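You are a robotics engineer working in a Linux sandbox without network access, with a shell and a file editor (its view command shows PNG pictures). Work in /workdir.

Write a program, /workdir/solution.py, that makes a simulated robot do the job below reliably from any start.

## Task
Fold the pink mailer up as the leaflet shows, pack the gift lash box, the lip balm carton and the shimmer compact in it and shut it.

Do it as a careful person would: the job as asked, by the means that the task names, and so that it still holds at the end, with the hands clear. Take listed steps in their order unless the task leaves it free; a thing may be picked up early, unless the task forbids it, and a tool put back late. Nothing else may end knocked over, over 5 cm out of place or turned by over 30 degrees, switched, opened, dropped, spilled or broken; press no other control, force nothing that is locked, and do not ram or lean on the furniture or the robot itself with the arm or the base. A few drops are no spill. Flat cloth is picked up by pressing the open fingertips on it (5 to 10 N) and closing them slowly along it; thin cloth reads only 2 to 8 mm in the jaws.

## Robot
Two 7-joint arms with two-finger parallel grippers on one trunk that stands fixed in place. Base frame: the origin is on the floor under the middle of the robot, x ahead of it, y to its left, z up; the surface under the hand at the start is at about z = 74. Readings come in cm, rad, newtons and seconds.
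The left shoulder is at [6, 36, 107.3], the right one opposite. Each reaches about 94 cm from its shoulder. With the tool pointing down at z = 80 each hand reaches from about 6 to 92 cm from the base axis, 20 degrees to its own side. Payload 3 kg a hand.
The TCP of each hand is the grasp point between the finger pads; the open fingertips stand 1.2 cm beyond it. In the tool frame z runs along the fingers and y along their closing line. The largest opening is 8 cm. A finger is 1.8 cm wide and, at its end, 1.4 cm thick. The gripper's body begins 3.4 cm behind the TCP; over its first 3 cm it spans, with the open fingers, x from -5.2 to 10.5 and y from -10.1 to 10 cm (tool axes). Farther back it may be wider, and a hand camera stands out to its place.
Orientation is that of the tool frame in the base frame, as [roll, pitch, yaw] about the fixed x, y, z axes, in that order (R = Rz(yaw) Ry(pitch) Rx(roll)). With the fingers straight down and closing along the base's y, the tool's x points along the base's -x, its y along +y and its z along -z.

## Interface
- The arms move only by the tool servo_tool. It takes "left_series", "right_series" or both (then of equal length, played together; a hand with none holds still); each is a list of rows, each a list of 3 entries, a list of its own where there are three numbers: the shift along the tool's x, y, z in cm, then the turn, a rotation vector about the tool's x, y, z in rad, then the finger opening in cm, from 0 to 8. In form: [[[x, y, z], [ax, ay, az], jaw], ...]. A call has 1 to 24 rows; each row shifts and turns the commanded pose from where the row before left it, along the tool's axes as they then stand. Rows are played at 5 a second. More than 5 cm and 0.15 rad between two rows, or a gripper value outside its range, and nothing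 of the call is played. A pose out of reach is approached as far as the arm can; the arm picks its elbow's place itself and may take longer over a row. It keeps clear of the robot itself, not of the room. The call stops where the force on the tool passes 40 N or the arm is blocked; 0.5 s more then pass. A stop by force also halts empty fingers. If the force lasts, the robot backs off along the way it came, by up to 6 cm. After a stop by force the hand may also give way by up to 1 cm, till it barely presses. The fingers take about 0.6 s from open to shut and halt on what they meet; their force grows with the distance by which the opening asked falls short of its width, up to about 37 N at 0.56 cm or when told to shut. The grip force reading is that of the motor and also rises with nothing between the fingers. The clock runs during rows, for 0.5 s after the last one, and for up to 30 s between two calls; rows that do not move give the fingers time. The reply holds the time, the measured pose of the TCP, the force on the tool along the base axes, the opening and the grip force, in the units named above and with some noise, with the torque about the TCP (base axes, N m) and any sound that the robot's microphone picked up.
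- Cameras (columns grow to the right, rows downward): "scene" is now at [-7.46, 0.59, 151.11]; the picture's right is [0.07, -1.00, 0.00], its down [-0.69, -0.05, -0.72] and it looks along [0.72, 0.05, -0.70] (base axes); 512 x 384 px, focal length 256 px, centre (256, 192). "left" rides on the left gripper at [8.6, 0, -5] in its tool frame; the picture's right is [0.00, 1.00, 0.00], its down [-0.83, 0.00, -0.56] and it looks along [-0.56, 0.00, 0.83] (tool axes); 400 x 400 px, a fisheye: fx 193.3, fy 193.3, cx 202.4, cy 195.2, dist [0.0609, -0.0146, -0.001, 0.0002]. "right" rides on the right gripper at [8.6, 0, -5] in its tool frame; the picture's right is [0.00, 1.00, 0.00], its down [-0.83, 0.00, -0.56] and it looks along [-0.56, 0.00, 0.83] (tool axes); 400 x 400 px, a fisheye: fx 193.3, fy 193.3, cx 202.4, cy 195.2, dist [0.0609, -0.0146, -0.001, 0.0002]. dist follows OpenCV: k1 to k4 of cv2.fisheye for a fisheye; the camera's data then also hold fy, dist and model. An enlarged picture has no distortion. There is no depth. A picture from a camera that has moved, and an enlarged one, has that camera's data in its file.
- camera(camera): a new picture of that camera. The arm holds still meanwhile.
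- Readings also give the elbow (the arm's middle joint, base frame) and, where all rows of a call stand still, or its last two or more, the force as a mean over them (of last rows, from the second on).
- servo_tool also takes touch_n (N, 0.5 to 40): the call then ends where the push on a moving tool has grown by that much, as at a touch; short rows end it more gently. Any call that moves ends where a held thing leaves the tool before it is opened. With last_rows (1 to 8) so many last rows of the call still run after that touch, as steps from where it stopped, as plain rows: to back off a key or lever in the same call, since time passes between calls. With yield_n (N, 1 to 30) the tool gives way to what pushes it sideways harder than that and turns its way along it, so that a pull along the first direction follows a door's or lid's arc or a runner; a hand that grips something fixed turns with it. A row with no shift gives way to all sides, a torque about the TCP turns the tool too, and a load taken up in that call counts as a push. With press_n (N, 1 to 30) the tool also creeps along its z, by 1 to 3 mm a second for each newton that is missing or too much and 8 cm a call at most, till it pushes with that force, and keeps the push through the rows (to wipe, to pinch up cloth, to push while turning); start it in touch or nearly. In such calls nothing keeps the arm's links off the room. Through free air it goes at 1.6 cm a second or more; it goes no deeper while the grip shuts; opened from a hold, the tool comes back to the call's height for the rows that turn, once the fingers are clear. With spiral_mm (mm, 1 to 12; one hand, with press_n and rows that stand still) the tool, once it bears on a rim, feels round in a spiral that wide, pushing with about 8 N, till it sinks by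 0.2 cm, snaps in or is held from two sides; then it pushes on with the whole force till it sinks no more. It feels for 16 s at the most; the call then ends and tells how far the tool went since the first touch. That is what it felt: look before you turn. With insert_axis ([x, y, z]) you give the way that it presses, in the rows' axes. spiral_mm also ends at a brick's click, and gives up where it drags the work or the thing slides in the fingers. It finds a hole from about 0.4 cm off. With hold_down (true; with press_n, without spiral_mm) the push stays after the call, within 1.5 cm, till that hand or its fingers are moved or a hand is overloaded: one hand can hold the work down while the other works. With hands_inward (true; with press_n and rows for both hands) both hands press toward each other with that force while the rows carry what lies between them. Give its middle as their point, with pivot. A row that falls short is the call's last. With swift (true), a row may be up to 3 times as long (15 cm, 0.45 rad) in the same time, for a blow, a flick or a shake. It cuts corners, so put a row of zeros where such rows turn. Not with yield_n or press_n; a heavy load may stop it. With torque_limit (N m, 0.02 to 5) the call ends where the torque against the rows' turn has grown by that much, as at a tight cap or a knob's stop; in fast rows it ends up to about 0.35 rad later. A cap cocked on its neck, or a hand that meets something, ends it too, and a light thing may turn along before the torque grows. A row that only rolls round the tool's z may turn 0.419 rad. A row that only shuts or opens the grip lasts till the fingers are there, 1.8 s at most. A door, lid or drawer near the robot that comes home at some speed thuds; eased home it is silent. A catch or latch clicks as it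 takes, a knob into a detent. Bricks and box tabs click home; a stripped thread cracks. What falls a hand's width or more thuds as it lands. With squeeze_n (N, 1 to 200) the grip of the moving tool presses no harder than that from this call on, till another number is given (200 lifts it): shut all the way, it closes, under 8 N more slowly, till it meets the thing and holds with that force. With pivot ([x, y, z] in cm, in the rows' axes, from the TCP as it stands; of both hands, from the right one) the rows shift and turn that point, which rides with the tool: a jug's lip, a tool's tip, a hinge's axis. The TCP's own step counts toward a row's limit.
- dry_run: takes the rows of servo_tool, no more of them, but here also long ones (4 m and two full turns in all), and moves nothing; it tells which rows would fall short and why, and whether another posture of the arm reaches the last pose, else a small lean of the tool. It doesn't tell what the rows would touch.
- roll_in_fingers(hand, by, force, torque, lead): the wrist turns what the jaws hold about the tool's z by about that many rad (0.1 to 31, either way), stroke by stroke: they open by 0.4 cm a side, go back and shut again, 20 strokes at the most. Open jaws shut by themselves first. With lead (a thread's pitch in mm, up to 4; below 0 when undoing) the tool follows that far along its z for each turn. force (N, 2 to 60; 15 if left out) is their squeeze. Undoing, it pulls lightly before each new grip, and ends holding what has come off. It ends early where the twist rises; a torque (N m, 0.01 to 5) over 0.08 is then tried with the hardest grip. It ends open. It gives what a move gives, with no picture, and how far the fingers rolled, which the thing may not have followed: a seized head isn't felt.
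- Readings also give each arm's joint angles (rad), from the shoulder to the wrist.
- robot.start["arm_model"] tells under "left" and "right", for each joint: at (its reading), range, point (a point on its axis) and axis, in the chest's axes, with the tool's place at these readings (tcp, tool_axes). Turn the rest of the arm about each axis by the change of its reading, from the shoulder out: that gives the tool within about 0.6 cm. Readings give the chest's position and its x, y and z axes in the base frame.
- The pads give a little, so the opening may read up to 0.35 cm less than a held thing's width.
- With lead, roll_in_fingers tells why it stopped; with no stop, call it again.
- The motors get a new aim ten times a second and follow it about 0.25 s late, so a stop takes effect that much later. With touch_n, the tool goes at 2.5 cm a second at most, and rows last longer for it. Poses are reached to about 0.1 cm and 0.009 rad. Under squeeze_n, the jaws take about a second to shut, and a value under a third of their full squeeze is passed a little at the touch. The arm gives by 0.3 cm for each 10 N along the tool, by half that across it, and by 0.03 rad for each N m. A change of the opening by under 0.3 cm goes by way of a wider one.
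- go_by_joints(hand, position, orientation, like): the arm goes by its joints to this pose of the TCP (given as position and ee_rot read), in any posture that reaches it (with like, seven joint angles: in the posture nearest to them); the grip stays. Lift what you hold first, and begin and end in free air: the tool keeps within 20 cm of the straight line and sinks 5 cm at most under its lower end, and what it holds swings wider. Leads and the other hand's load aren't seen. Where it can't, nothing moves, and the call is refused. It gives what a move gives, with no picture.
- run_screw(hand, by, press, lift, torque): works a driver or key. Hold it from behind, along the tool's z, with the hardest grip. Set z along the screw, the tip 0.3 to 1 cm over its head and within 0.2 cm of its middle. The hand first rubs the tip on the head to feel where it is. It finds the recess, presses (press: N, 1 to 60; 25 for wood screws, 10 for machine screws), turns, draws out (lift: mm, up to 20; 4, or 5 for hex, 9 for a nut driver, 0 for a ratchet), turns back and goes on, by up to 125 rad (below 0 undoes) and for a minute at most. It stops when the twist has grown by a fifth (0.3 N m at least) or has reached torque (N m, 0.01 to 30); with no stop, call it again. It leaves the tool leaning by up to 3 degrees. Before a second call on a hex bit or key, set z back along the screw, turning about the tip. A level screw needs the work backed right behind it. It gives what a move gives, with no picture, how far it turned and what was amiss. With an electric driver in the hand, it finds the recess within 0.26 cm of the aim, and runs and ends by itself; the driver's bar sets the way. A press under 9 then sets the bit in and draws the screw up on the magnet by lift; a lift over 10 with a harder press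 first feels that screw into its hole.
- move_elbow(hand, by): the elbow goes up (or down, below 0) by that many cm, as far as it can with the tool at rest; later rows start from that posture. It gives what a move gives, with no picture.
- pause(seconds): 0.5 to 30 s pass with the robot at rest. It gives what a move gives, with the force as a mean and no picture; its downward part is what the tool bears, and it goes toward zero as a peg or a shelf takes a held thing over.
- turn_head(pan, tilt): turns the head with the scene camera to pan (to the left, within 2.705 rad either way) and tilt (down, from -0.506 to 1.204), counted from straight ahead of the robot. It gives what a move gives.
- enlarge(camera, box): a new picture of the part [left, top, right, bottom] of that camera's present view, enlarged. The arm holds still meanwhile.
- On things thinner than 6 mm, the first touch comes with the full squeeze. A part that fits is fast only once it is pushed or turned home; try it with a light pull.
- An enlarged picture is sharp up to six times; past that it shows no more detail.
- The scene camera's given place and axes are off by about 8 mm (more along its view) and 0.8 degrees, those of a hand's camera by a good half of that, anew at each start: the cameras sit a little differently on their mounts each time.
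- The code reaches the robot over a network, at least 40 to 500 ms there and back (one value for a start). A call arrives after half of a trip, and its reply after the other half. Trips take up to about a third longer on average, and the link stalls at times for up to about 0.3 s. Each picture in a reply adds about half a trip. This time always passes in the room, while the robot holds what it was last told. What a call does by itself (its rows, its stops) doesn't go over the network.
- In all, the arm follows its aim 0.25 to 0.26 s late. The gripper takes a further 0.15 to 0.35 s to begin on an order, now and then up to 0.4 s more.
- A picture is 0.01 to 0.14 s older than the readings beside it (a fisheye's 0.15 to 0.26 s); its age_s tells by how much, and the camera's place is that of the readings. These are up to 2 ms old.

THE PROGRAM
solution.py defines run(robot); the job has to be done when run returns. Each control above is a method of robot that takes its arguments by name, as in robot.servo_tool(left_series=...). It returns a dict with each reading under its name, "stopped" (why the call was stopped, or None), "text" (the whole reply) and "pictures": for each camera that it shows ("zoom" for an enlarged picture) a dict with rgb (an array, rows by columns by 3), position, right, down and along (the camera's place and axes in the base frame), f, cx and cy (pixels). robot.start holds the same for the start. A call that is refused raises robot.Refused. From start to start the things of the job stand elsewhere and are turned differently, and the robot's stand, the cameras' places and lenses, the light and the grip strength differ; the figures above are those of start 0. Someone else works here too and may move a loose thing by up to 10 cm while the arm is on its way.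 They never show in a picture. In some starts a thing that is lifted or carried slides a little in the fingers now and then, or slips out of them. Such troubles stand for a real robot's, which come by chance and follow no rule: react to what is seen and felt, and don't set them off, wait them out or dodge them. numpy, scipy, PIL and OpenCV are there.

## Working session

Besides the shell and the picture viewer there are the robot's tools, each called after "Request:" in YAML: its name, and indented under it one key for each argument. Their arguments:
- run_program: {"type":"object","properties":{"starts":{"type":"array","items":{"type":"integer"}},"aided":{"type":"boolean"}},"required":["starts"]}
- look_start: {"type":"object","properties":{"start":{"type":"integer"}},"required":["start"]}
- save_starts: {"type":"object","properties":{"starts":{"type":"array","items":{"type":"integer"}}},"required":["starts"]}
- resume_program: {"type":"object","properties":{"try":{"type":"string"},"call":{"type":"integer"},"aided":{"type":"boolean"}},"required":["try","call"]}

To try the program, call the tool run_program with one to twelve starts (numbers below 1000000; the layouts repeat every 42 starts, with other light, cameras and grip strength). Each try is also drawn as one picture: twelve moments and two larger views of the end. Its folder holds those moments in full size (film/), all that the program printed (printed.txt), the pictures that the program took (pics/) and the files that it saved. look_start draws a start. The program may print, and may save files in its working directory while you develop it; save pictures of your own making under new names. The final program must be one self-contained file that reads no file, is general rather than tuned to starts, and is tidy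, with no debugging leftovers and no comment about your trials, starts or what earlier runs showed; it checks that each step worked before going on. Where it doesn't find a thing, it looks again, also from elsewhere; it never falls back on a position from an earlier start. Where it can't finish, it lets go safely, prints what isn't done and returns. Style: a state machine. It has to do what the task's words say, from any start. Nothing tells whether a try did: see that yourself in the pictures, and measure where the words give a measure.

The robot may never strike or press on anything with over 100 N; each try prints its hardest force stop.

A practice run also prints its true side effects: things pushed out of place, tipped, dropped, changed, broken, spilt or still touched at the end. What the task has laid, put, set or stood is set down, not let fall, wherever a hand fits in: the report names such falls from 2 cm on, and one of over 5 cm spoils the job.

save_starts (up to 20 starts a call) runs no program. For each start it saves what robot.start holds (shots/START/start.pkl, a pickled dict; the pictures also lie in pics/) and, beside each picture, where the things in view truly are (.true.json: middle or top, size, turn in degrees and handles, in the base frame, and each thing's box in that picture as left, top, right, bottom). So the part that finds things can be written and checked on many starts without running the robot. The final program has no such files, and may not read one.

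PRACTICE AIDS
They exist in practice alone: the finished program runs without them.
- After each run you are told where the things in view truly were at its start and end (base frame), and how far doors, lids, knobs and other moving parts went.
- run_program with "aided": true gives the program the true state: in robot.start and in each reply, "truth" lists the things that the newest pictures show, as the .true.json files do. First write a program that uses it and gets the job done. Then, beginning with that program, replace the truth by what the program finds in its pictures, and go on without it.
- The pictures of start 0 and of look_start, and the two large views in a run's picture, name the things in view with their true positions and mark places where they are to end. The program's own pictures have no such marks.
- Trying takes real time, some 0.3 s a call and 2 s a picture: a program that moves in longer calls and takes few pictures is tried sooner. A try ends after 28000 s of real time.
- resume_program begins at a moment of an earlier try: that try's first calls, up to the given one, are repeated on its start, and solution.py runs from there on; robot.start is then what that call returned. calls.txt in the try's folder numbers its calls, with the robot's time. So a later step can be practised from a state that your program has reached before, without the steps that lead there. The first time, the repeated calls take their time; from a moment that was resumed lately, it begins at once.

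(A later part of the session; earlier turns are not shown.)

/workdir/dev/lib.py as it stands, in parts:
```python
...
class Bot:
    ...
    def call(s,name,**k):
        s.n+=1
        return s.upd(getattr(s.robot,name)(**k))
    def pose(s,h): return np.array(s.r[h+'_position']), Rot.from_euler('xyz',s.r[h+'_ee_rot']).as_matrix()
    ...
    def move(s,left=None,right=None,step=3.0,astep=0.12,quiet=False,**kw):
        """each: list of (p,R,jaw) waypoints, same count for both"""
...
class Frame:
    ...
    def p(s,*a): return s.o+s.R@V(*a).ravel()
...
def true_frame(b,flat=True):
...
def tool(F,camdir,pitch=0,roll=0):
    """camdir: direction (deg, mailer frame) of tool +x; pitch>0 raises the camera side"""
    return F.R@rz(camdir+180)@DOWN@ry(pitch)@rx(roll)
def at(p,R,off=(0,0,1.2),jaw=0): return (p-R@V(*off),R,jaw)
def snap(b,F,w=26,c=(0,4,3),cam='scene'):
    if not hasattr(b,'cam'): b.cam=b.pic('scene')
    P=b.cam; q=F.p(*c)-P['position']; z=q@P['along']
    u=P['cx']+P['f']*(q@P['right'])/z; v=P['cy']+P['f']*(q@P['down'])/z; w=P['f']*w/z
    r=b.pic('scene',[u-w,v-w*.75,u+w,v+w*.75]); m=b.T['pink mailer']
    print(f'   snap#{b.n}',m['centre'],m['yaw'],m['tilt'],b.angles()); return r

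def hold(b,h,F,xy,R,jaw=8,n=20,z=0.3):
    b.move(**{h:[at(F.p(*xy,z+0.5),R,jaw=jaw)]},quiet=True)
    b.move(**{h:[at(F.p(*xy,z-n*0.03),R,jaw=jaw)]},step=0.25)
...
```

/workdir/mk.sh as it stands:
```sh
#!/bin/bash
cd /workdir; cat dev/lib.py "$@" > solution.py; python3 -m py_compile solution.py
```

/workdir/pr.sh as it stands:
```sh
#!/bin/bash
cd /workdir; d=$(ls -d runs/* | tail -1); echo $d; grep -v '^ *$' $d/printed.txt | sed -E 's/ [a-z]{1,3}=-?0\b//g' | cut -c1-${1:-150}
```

Request:
run_program:
  starts: [1]
  aided: true

```text
start 1: the program ran to its end; ended at 69 s after 39 calls; force stops 2, the hardest at 40 N; side effects: none; picture: runs/009_start1/film.png
truly, at the start (base frame, cm): pink mailer middle [55.9, 10.0, 74.1], turned -86.0 degrees; gift lash box middle [69.8, -24.9, 75.4], turned -7.0 degrees; pink mailer inside top [56.3, 10.0, 74.3], turned -86.0 degrees; lip balm carton middle [61.1, -23.9, 75.4], turned -7.0 degrees; shimmer compact middle [52.4, -22.8, 75.4], turned -97.0 degrees; pink mailer left back ear middle [64.3, 23.5, 74.1], turned to 0.0 degrees (shut 90.0, open 0.0); pink mailer left lid wing middle [74.1, 23.0, 74.1], turned to 0.0 degrees (shut 90.0, open 0.0); pink mailer left outer wall middle [54.9, 23.4, 74.1], turned to 0.0 degrees (shut 90.0, open 0.0); pink mailer left wall top middle [54.6, 26.9, 74.1], turned to 0.0 degrees (shut 90.0, open 0.0); pink mailer left inner wall middle [54.4, 30.3, 74.1], turned to 0.0 degrees (shut 90.0, open 0.0); pink mailer back wall middle [65.5, 10.7, 74.1], turned to -0.0 degrees (shut 90.0, open 0.0); pink mailer lid middle [74.8, 11.5, 74.1], turned to 0.0 degrees (shut 90.0, open 0.0); gift board middle [61.1, -23.9, 74.3], turned -97.0 degrees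; pink mailer left front ear middle [45.6, 22.1, 74.1], turned to -0.0 degrees (shut 90.0, open 0.0); pink mailer tuck flap middle [83.8, 12.2, 74.1], turned to -0.0 degrees (shut 90.0, open 0.0); pink mailer front wall middle [46.5, 9.2, 74.1], turned to 0.0 degrees (shut 90.0, open 0.0)
truly, at the end (base frame, cm): pink mailer middle [54.4, 12.4, 74.1], turned -86.0 degrees; gift lash box middle [69.8, -24.9, 75.4], turned -7.0 degrees; pink mailer inside top [54.8, 12.5, 74.3], turned -86.0 degrees; lip balm carton middle [61.1, -23.9, 75.4], turned -7.0 degrees; shimmer compact middle [52.4, -22.8, 75.4], turned -97.0 degrees; pink mailer left front ear middle [44.1, 24.1, 75.7], turned to 32.9 degrees (shut 90.0, open 0.0); pink mailer left outer wall middle [53.4, 25.9, 74.2], turned to 0.0 degrees (shut 90.0, open 0.0); pink mailer left wall top middle [53.1, 29.4, 74.2], turned to 0.0 degrees (shut 90.0, open 0.0); pink mailer front wall middle [44.9, 11.7, 74.2], turned to 0.0 degrees (shut 90.0, open 0.0); pink mailer left inner wall middle [52.9, 32.8, 74.2], turned to 0.0 degrees (shut 90.0, open 0.0); pink mailer left back ear middle [62.8, 26.0, 74.2], turned to 0.1 degrees (shut 90.0, open 0.0); pink mailer back wall middle [63.9, 13.2, 74.1], turned to -0.0 degrees (shut 90.0, open 0.0); pink mailer right front ear middle [46.0, -1.1, 74.2], turned to 0.1 degrees (shut 90.0, open 0.0); pink mailer right outer wall middle [55.4, -1.0, 74.2], turned to 0.1 degrees (shut 90.0, open 0.0); pink mailer left lid wing middle [72.5, 25.4, 74.2], turned to 0.0 degrees (shut 90.0, open 0.0); pink mailer lid middle [73.3, 13.9, 74.1], turned to 0.0 degrees (shut 90.0, open 0.0)
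truly, parts that move: pink mailer left back ear turns from 90 (shut) to 0 (open) degrees: 0 at the start, 0 to 0.1 on the way, 0.1 at the end; pink mailer left lid wing turns from 90 (shut) to 0 (open) degrees: 0 at the start, 0 to 0 on the way, 0 at the end; pink mailer left outer wall turns from 90 (shut) to 0 (open) degrees: 0 at the start, 0 to 0.1 on the way, 0 at the end; pink mailer left wall top turns from 90 (shut) to 0 (open) degrees: 0 at the start, 0 to 0 on the way, 0 at the end; pink mailer left inner wall turns from 90 (shut) to 0 (open) degrees: 0 at the start, 0 to 0 on the way, 0 at the end; pink mailer back wall turns from 90 (shut) to 0 (open) degrees: -0 at the start, -0 to -0 on the way, -0 at the end; pink mailer lid turns from 90 (shut) to 0 (open) degrees: 0 at the start, 0 to 0 on the way, 0 at the end; pink mailer left front ear turns from 90 (shut) to 0 (open) degrees: -0 at the start, -0 to 172 on the way, 32.9 at the end
```

```bash
cd /workdir; ./pr.sh
```

```text
runs/009_start1
Frame(55.95,9.99,-85.55)
#1 t=3.6 left err [ 0.04 -0.07 -0.02] 0.3deg F [0.3, -0.5, -1.3] w 0.02  
#1 t=3.6 right err [-0.18 -0.02  0.02] 0.2deg F [0.1, 0.6, 0.6] w 8.01  
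#3 t=7.1 right err [-0.03 -0.01  0.89] 0.1deg F [-7.0, -5.5, 20.2] w 8.01  
#4 t=9.5 left err [-0.05 -0.02 -0.01] 0.3deg F [0.6, 0.3, -0.2] w 0.02  
#5 t=11.1 left err [-0.05 -0.03  0.  ] 0.2deg F [0.1, 0.4, 0.4] w 0.02  
#6 t=13.1 left err [-0.1   0.13 -0.02] 0.3deg F [-0.1, 6.3, 0.0] w 0.02  
#7 t=16.9 left err [-0.05  0.    0.23] 0.2deg F [-2.9, 3.0, 5.6] w 0.02  
#8 t=18.5 left err [-0.1  -0.02  0.01] 0.3deg F [0.0, 0.0, -0.5] w 0.02  
#9 t=23.2 left err [0.01 0.   0.31] 0.4deg F [-2.2, 1.0, 7.9] w 0.02  
   snap#11 [56.0, 10.0, 74.1] -85.0 0 lfe=172 rbe=1
#12 t=26.9 left err [ 0.01 -0.18 -0.09] 0.3deg F [0.6, -0.4, -0.5] w 0.02  
   snap#13 [56.0, 10.0, 74.2] -85.0 0 lfe=96 rbe=1
#14 t=29.7 left err [ 0.05  0.04 -0.19] 0.1deg F [-0.2, -0.2, 0.3] w 0.02  
#15 t=33.1 left err [-0.01 -0.01  0.08] 0.2deg F [-0.6, 0.2, -0.2] w 0.02  
   snap#16 [56.0, 10.0, 74.2] -85.0 0 lfe=70 rbe=1
#17 t=35.7 left err [-0.03  0.01  0.  ] 0.2deg F [0.4, 0.2, 0.2] w 0.02  
   snap#18 [56.0, 10.0, 74.2] -85.0 0 lfe=76 rbe=1
#19 t=39.6 left err [ 0.   -0.01  0.07] 0.3deg F [0.4, -0.8, 0.2] w 0.02  
   snap#20 [56.0, 10.0, 74.2] -85.0 0 lfe=46 rbe=1
#21 t=42.1 left err [-0.04  0.02  0.03] 0.2deg F [-0.6, 0.2, 1.3] w 0.02  
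   snap#22 [56.0, 10.0, 74.2] -85.0 0 lfe=73 rbe=1
#23 t=46.0 left err [-0.04 -0.02  0.14] 0.2deg F [0.4, -0.5, 0.2] w 0.02  
   snap#24 [56.0, 10.0, 74.2] -85.0 0 lfe=21 rbe=1
#25 t=48.5 left err [ 0.07  0.09 -0.03] 0.2deg F [0.5, 0.1, -0.2] w 0.02  
   snap#26 [56.0, 10.0, 74.2] -85.0 0 lfe=50 rbe=1
#27 t=52.4 left err [-0.05  0.06  0.04] 0.2deg F [0.3, 0.4, 0.0] w 0.02  
   snap#28 [56.0, 10.0, 74.2] -85.0 0 lfe=3 rbe=1
#29 t=54.9 left err [-0.09 -0.08 -0.01] 0.2deg F [0.7, 0.7, -0.6] w 0.02  
   snap#30 [56.0, 10.0, 74.2] -85.0 0 lfe=32 rbe=1
#31 t=58.4 left err [-0.21  0.1  -0.15] 0.3deg F [-0.2, 0.0, 0.3] w 0.02  
#31 t=58.4 right err [-0.04 -0.05  0.16] 0.2deg F [-0.5, 0.7, 0.8] w 8.01  
#33 t=61.0 right err [0.07 0.04 0.47] 0.1deg F [-2.0, -2.2, 7.3] w 8.01  
#34 t=63.1 right err [ 5.63 -6.43  0.49] 0.1deg F [0.1, -0.2, 0.5] w 8.01 stopped in row 7 (right hand): the force on the tool passed its limit  
   snap#35 [54.8, 11.8, 74.2] -86.0 0 lfe=33
#36 t=65.8 right err [ 3.17 -3.69  0.48] 17.4deg F [-1.5, 0.3, 0.6] w 8.01 stopped in row 7 (right hand): the force on the tool passed its limit  
   snap#37 [54.4, 12.4, 74.1] -86.0 0 lfe=33
#38 t=68.3 right err [ 0.06 -0.17  0.05] 0.1deg F [-0.1, -1.2, -0.6] w 8.01  
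   snap#39 [54.4, 12.4, 74.1] -86.0 0 lfe=33
```

```bash
cd /workdir
cat > dev/e4.py <<'E'
def run_(robot):
    b=Bot(robot); F=true_frame(b); print(F)
    Rr=tool(F,-90,0)
    b.move(left=[at(F.p(0,2,3),Rr,jaw=8)])
    b.move(left=[at(F.p(0,2,0.5),Rr,jaw=8)])
    b.move(left=[at(F.p(0,2,0.0),Rr,jaw=8)],step=0.1,touch_n=2)
    z=b.pose('left')[0][2]-75.2; print(z)
    def drag(G,n,**k):
        b.move(left=[at(G.p(0,2,z),tool(G,-90),jaw=8)],press_n=n,**k); print(b.r['text'][:60]); snap(b,G)
    drag(Frame(50,15,F.yaw),4,step=0.5)
    drag(Frame(50,15,-60),4,astep=0.04)
    drag(Frame(50,22,-30),4,astep=0.08,step=1)
    drag(Frame(50,15,-90),8,astep=0.08,step=1)
    G=Frame(48,20,-45)
    drag(G,2,astep=0.12,step=2)
    b.move(left=[at(G.p(0,2,15),tool(G,-90),jaw=8)]); snap(b,G); print(true_frame(b))
E
./mk.sh dev/e4.py
```

```text
(no output)
```

Request:
run_program:
  starts: [1]
  aided: true

```text
start 1: the program ran to its end; ended at 23 s after 16 calls; force stops 1, the hardest at 40 N; side effects: none; picture: runs/010_start1/film.png
truly, at the start (base frame, cm): pink mailer middle [55.9, 10.0, 74.1], turned -86.0 degrees; gift lash box middle [69.8, -24.9, 75.4], turned -7.0 degrees; pink mailer inside top [56.3, 10.0, 74.3], turned -86.0 degrees; lip balm carton middle [61.1, -23.9, 75.4], turned -7.0 degrees; shimmer compact middle [52.4, -22.8, 75.4], turned -97.0 degrees; pink mailer left back ear middle [64.3, 23.5, 74.1], turned to 0.0 degrees (shut 90.0, open 0.0); pink mailer left lid wing middle [74.1, 23.0, 74.1], turned to 0.0 degrees (shut 90.0, open 0.0); pink mailer left outer wall middle [54.9, 23.4, 74.1], turned to 0.0 degrees (shut 90.0, open 0.0); pink mailer left wall top middle [54.6, 26.9, 74.1], turned to 0.0 degrees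 (shut 90.0, open 0.0); pink mailer left inner wall middle [54.4, 30.3, 74.1], turned to 0.0 degrees (shut 90.0, open 0.0); pink mailer back wall middle [65.5, 10.7, 74.1], turned to -0.0 degrees (shut 90.0, open 0.0); pink mailer lid middle [74.8, 11.5, 74.1], turned to 0.0 degrees (shut 90.0, open 0.0); gift board middle [61.1, -23.9, 74.3], turned -97.0 degrees; pink mailer left front ear middle [45.6, 22.1, 74.1], turned to -0.0 degrees (shut 90.0, open 0.0); pink mailer tuck flap middle [83.8, 12.2, 74.1], turned to -0.0 degrees (shut 90.0, open 0.0); pink mailer front wall middle [46.5, 9.2, 74.1], turned to 0.0 degrees (shut 90.0, open 0.0)
truly, at the end (base frame, cm): pink mailer middle [53.7, 11.7, 74.2], turned -86.0 degrees; gift lash box middle [69.8, -24.9, 75.4], turned -7.0 degrees; pink mailer inside top [54.1, 11.7, 74.3], turned -86.0 degrees; lip balm carton middle [61.1, -23.9, 75.4], turned -7.0 degrees; shimmer compact middle [52.4, -22.8, 75.4], turned -97.0 degrees; pink mailer left outer wall middle [52.6, 25.1, 74.2], turned to -0.0 degrees (shut 90.0, open 0.0); pink mailer left front ear middle [43.3, 23.8, 74.2], turned to -0.0 degrees (shut 90.0, open 0.0); pink mailer left wall top middle [52.4, 28.6, 74.2], turned to 0.1 degrees (shut 90.0, open 0.0); pink mailer left inner wall middle [52.1, 32.0, 74.2], turned to 0.0 degrees (shut 90.0, open 0.0); pink mailer front wall middle [44.2, 11.0, 74.2], turned to 0.0 degrees (shut 90.0, open 0.0); pink mailer left back ear middle [62.1, 25.2, 74.2], turned to 0.0 degrees (shut 90.0, open 0.0); pink mailer back wall middle [63.2, 12.4, 74.2], turned to -0.0 degrees (shut 90.0, open 0.0); pink mailer left lid wing middle [71.8, 24.7, 74.2], turned to 0.0 degrees (shut 90.0, open 0.0); pink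 mailer right front ear middle [45.3, -1.9, 74.2], turned to 0.0 degrees (shut 90.0, open 0.0); pink mailer right outer wall middle [54.7, -1.8, 74.2], turned to 0.0 degrees (shut 90.0, open 0.0); pink mailer lid middle [72.6, 13.1, 74.2], turned to 0.0 degrees (shut 90.0, open 0.0)
truly, parts that move: pink mailer left back ear turns from 90 (shut) to 0 (open) degrees: 0 at the start, 0 to 0 on the way, 0 at the end; pink mailer left lid wing turns from 90 (shut) to 0 (open) degrees: 0 at the start, 0 to 0 on the way, 0 at the end; pink mailer left outer wall turns from 90 (shut) to 0 (open) degrees: 0 at the start, 0 to 0 on the way, -0 at the end; pink mailer left wall top turns from 90 (shut) to 0 (open) degrees: 0 at the start, 0 to 0.1 on the way, 0.1 at the end; pink mailer left inner wall turns from 90 (shut) to 0 (open) degrees: 0 at the start, 0 to 0 on the way, 0 at the end; pink mailer back wall turns from 90 (shut) to 0 (open) degrees: -0 at the start, -0 to -0 on the way, -0 at the end; pink mailer lid turns from 90 (shut) to 0 (open) degrees: 0 at the start, 0 to 0 on the way, 0 at the end; pink mailer left front ear turns from 90 (shut) to 0 (open) degrees: -0 at the start, -0 to -0 on the way, -0 at the end
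```

```bash
cd /workdir; ./pr.sh
```

```text
runs/010_start1
Frame(55.95,9.99,-85.55)
#1 t=2.5 left err [ 0.04 -0.02  0.06] 0.2deg F [0.4, -0.8, -0.9] w 8.02  
#2 t=3.5 left err [-0.12 -0.08  0.09] 0.3deg F [-0.5, 0.1, 0.7] w 8.02  
#3 t=5.2 left err [-0.04 -0.11  0.35] 0.2deg F [-0.3, 0.1, 0.3] w 8.02 stopped in row 4 (left hand): the force on the tool changed by as much 
0.3499999999999943
#4 t=9.2 left err [ 0.1   0.08 -0.04] 0.1deg F [1.5, -0.7, 2.8] w 8.02  
time_s: 9.2
left_position: [52.09, 15.24, 75.51]
left_ee_rot
   snap#6 [54.8, 10.9, 74.1] -86.0 0
#7 t=13.3 left err [-0.07 -0.04 -0.01] 0.1deg F [0.8, 0.0, 4.3] w 8.01  
time_s: 13.3
left_position: [51.66, 15.96, 75.54]
left_ee_ro
   snap#8 [54.8, 11.2, 74.1] -85.0 0
#9 t=14.9 left err [ 0.59 -7.18 -0.02] 27.7deg F [-0.1, -1.0, 0.6] w 8.02 stopped in row 2 (left hand): the force on the tool passed its limit a 
time_s: 14.9
left_position: [51.59, 16.55, 75.53]
left_ee_ro
   snap#10 [54.8, 11.3, 74.1] -85.0 0
#11 t=17.8 left err [ 0.13 -0.04 -0.02] 0.2deg F [1.4, 1.5, 6.2] w 8.02  
time_s: 17.8
left_position: [52.13, 14.96, 75.53]
left_ee_ro
   snap#12 [54.5, 10.7, 74.1] -87.0 0
#13 t=20.4 left err [-0.04 -0.01 -0.01] 0.2deg F [-1.1, 0.0, 2.6] w 8.02  
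time_s: 20.4
left_position: [49.37, 21.4, 75.54]
left_ee_rot
   snap#14 [53.7, 11.7, 74.1] -86.0 0
#15 t=22.7 left err [ 0.04  0.08 -0.04] 0.5deg F [-1.1, 0.6, -0.1] w 8.02  
   snap#16 [53.7, 11.7, 74.2] -86.0 0
Frame(53.68,11.69,-85.62)
```

```bash
cd /workdir
cat > dev/e4.py <<'E'
def run_(robot):
    b=Bot(robot); F=true_frame(b); print(F)
    Rr=tool(F,0,0); Rl=tool(F,180,0)
    b.move(right=[at(F.p(11,-6,8),Rr,jaw=8)],left=[at(F.p(-17.6,-9,8),Rl)])
    hold(b,'right',F,(11,-6),Rr,n=30)
    b.move(left=[at(F.p(-17.6,-9,1),Rl),at(F.p(-17.6,-9,0.4),Rl)],step=1)
    b.move(left=[at(F.p(-17.6,-9,0.08),Rl)],step=0.1)
    b.move(left=[at(F.p(-16.75,-9,0.08),Rl)]*2,step=0.2)
    L=5.85
    def P(t,y=-9): t=np.radians(t); return at(F.p(-10-0.9-L*np.cos(t),y,0.08+L*np.sin(t)),Rl)
    b.move(left=[P(t) for t in np.linspace(0,70,15)])
    b.move(left=[at(F.p(-18,-9,5.6),Rl),at(F.p(-18,-9,2.5),Rl)])
    def Q(t,y=-9,r=4.6,s=1): 
        t=np.radians(t)
        if s<0: return at(F.p(-10+0.9-r*np.cos(t)+0.15*np.sin(t),y,0.15+r*np.sin(t)+0.15*np.cos(t)),Rl)
        if t<np.pi/2: return at(F.p(-10-0.9-5.9*np.cos(t),y,5.9*np.sin(t)-1.2),Rl)
        return at(F.p(-10-0.9-r*np.cos(t)-0.15*np.sin(t),y,0.15+r*np.sin(t)-0.15*np.cos(t)),Rl)
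    def over(th,wait=0,n=8):
        b.move(left=[Q(t) for t in np.linspace(35,th,10)],quiet=True)
        if wait: b.call('pause',seconds=wait); snap(b,F)
        b.move(left=[Q(t) for t in np.linspace(th,30,n)],quiet=True); print(th,wait,n); snap(b,F)
    over(120); over(120); over(120,5); over(120,30); over(120,0,24)
    b.call('pause',seconds=20); snap(b,F)
    over(150); over(150,30); over(174); over(174,30);
    b.call('pause',seconds=30); snap(b,F)
    b.move(left=[at(F.p(-16,-9,9),Rl),at(F.p(-6,-9,9),Rl),at(F.p(-6,-9,4.7),Rl)])
    for th in (85,70,55,3):
        b.move(left=[Q(t,s=-1) for t in np.linspace(110,th,10)],quiet=True); print('rev',th)
        b.move(left=[Q(t,s=-1) for t in np.linspace(th,115,8)],quiet=True); snap(b,F)
        b.call('pause',seconds=5); snap(b,F)
    b.move(left=[at(F.p(-7,-9,9),Rl),at(F.p(-18,-9,9),Rl),at(F.p(-18,-9,2),Rl)])
    over(100); over(120)
E
./mk.sh dev/e4.py
```

```text
(no output)
```

Request:
run_program:
  starts: [1]
  aided: true

```text
start 1: the program ran to its end; ended at 291 s after 76 calls; force stops 1, the hardest at 40 N; side effects: pr box right front ear is still touched; pr box right side is still touched; picture: runs/011_start1/film.png
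truly, at the start (base frame, cm): pink mailer middle [55.9, 10.0, 74.1], turned -86.0 degrees; gift lash box middle [69.8, -24.9, 75.4], turned -7.0 degrees; pink mailer inside top [56.3, 10.0, 74.3], turned -86.0 degrees; lip balm carton middle [61.1, -23.9, 75.4], turned -7.0 degrees; shimmer compact middle [52.4, -22.8, 75.4], turned -97.0 degrees; pink mailer left back ear middle [64.3, 23.5, 74.1], turned to 0.0 degrees (shut 90.0, open 0.0); pink mailer left lid wing middle [74.1, 23.0, 74.1], turned to 0.0 degrees (shut 90.0, open 0.0); pink mailer left outer wall middle [54.9, 23.4, 74.1], turned to 0.0 degrees (shut 90.0, open 0.0); pink mailer left wall top middle [54.6, 26.9, 74.1], turned to 0.0 degrees (shut 90.0, open 0.0); pink mailer left inner wall middle [54.4, 30.3, 74.1], turned to 0.0 degrees (shut 90.0, open 0.0); pink mailer back wall middle [65.5, 10.7, 74.1], turned to -0.0 degrees (shut 90.0, open 0.0); pink mailer lid middle [74.8, 11.5, 74.1], turned to 0.0 degrees (shut 90.0, open 0.0); gift board middle [61.1, -23.9, 74.3], turned -97.0 degrees; pink mailer left front ear middle [45.6, 22.1, 74.1], turned to -0.0 degrees (shut 90.0, open 0.0); pink mailer tuck flap middle [83.8, 12.2, 74.1], turned to -0.0 degrees (shut 90.0, open 0.0); pink mailer front wall middle [46.5, 9.2, 74.1], turned to 0.0 degrees (shut 90.0, open 0.0)
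truly, at the end (base frame, cm): pink mailer middle [56.1, 9.3, 74.1], turned -84.0 degrees; gift lash box middle [69.8, -24.9, 75.4], turned -7.0 degrees; pink mailer inside top [56.5, 9.3, 74.3], turned -84.0 degrees; lip balm carton middle [61.1, -23.9, 75.4], turned -7.0 degrees; shimmer compact middle [52.4, -22.8, 75.4], turned -97.0 degrees; pink mailer right front ear middle [48.2, -4.5, 74.1], turned to 0.0 degrees (shut 90.0, open 0.0); pink mailer left front ear middle [45.5, 19.9, 76.4], turned to 53.2 degrees (shut 90.0, open 0.0); pink mailer right outer wall middle [57.6, -4.1, 74.1], turned to -0.0 degrees (shut 90.0, open 0.0); pink mailer left wall top middle [54.3, 26.2, 74.2], turned to -0.0 degrees (shut 90.0, open 0.0); pink mailer right wall top middle [58.0, -7.6, 74.2], turned to 0.0 degrees (shut 90.0, open 0.0); pink mailer left inner wall middle [53.9, 29.6, 74.2], turned to -0.0 degrees (shut 90.0, open 0.0); pink mailer left outer wall middle [54.7, 22.7, 74.2], turned to 0.0 degrees (shut 90.0, open 0.0); pink mailer front wall middle [46.7, 8.3, 74.1], turned to 0.0 degrees (shut 90.0, open 0.0); pink mailer right inner wall middle [58.4, -11.0, 74.2], turned to -0.0 degrees (shut 90.0, open 0.0); pink mailer right back ear middle [66.9, -2.5, 74.2], turned to 0.3 degrees (shut 90.0, open 0.0); pink mailer left back ear middle [64.1, 23.1, 74.2], turned to 0.0 degrees (shut 90.0, open 0.0)
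truly, parts that move: pink mailer left back ear turns from 90 (shut) to 0 (open) degrees: 0 at the start, 0 to 0 on the way, 0 at the end; pink mailer left lid wing turns from 90 (shut) to 0 (open) degrees: 0 at the start, 0 to 0 on the way, 0 at the end; pink mailer left outer wall turns from 90 (shut) to 0 (open) degrees: 0 at the start, 0 to 0 on the way, 0 at the end; pink mailer left wall top turns from 90 (shut) to 0 (open) degrees: 0 at the start, 0 to 0 on the way, -0 at the end; pink mailer left inner wall turns from 90 (shut) to 0 (open) degrees: 0 at the start, 0 to 0 on the way, -0 at the end; pink mailer back wall turns from 90 (shut) to 0 (open) degrees: -0 at the start, -0 to -0 on the way, -0 at the end; pink mailer lid turns from 90 (shut) to 0 (open) degrees: 0 at the start, 0 to 0 on the way, 0 at the end; pink mailer left front ear turns from 90 (shut) to 0 (open) degrees: -0 at the start, -0 to 172 on the way, 53.2 at the end
```

```bash
cd /workdir; ./pr.sh | grep -v '^#' | sed -E 's/\[.*\] -8..0 0//'
```

```text
runs/011_start1
Frame(55.95,9.99,-85.55)
120 0 8
   snap#12  lfe=61
120 0 8
   snap#15  lfe=64
   snap#18  lfe=119
120 5 8
   snap#20  lfe=69
   snap#23  lfe=120
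120 30 8
   snap#25  lfe=71
120 0 24
   snap#28  lfe=71
   snap#30  lfe=71
150 0 8
   snap#33  lfe=78
   snap#36  lfe=149
150 30 8
   snap#38  lfe=89
174 0 8
   snap#41  lfe=95
   snap#44  lfe=172
174 30 8
   snap#46  lfe=104
   snap#48  lfe=104
rev 85
   snap#52  lfe=85
   snap#54  lfe=85
rev 70
   snap#57  lfe=84
   snap#59  lfe=84
rev 55
   snap#62  lfe=83
   snap#64  lfe=83
rev 3
   snap#67  lfe=33
   snap#69  lfe=33
100 0 8
   snap#73  lfe=53
120 0 8
   snap#76  lfe=53
```

```bash
cd /workdir
cat > /tmp/lay.py <<'E'
import json,numpy as np,cv2
tiles=[]
for s in range(30):
    P=json.load(open(f'shots/{s}/pics/000_scene.json')); im=cv2.imread(f'shots/{s}/pics/000_scene.png')
    k=2.4
    Y,X=np.meshgrid(np.arange(70,-60,-1/k),np.arange(115,15,-1/k))
    q=np.stack([X,Y,np.full(X.shape,74.1)],-1)-P['position']
    z=q@P['along']; u=P['cx']+P['f']*(q@P['right'])/z; v=P['cy']+P['f']*(q@P['down'])/z
    o=cv2.remap(im,u.astype('f4')-.5,v.astype('f4')-.5,cv2.INTER_LINEAR)
    f=lambda x,y:(int((70-y)*k),int((115-x)*k))
    for x in (40,60,80): cv2.line(o,f(x,70),f(x,-60),(255,0,0),1)
    cv2.line(o,f(15,0),f(115,0),(255,0,0),1)
    for y in (36,-36): cv2.circle(o,f(6,y),int(80*k),(0,160,0),1)
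    cv2.putText(o,str(s),(3,15),0,.6,(0,255,255),2)
    tiles.append(o)
cv2.imwrite('/tmp/m.png',np.vstack([np.hstack(tiles[i*5:i*5+5]) for i in range(6)]))
E
python3 /tmp/lay.py
```

```text
(no output)
```

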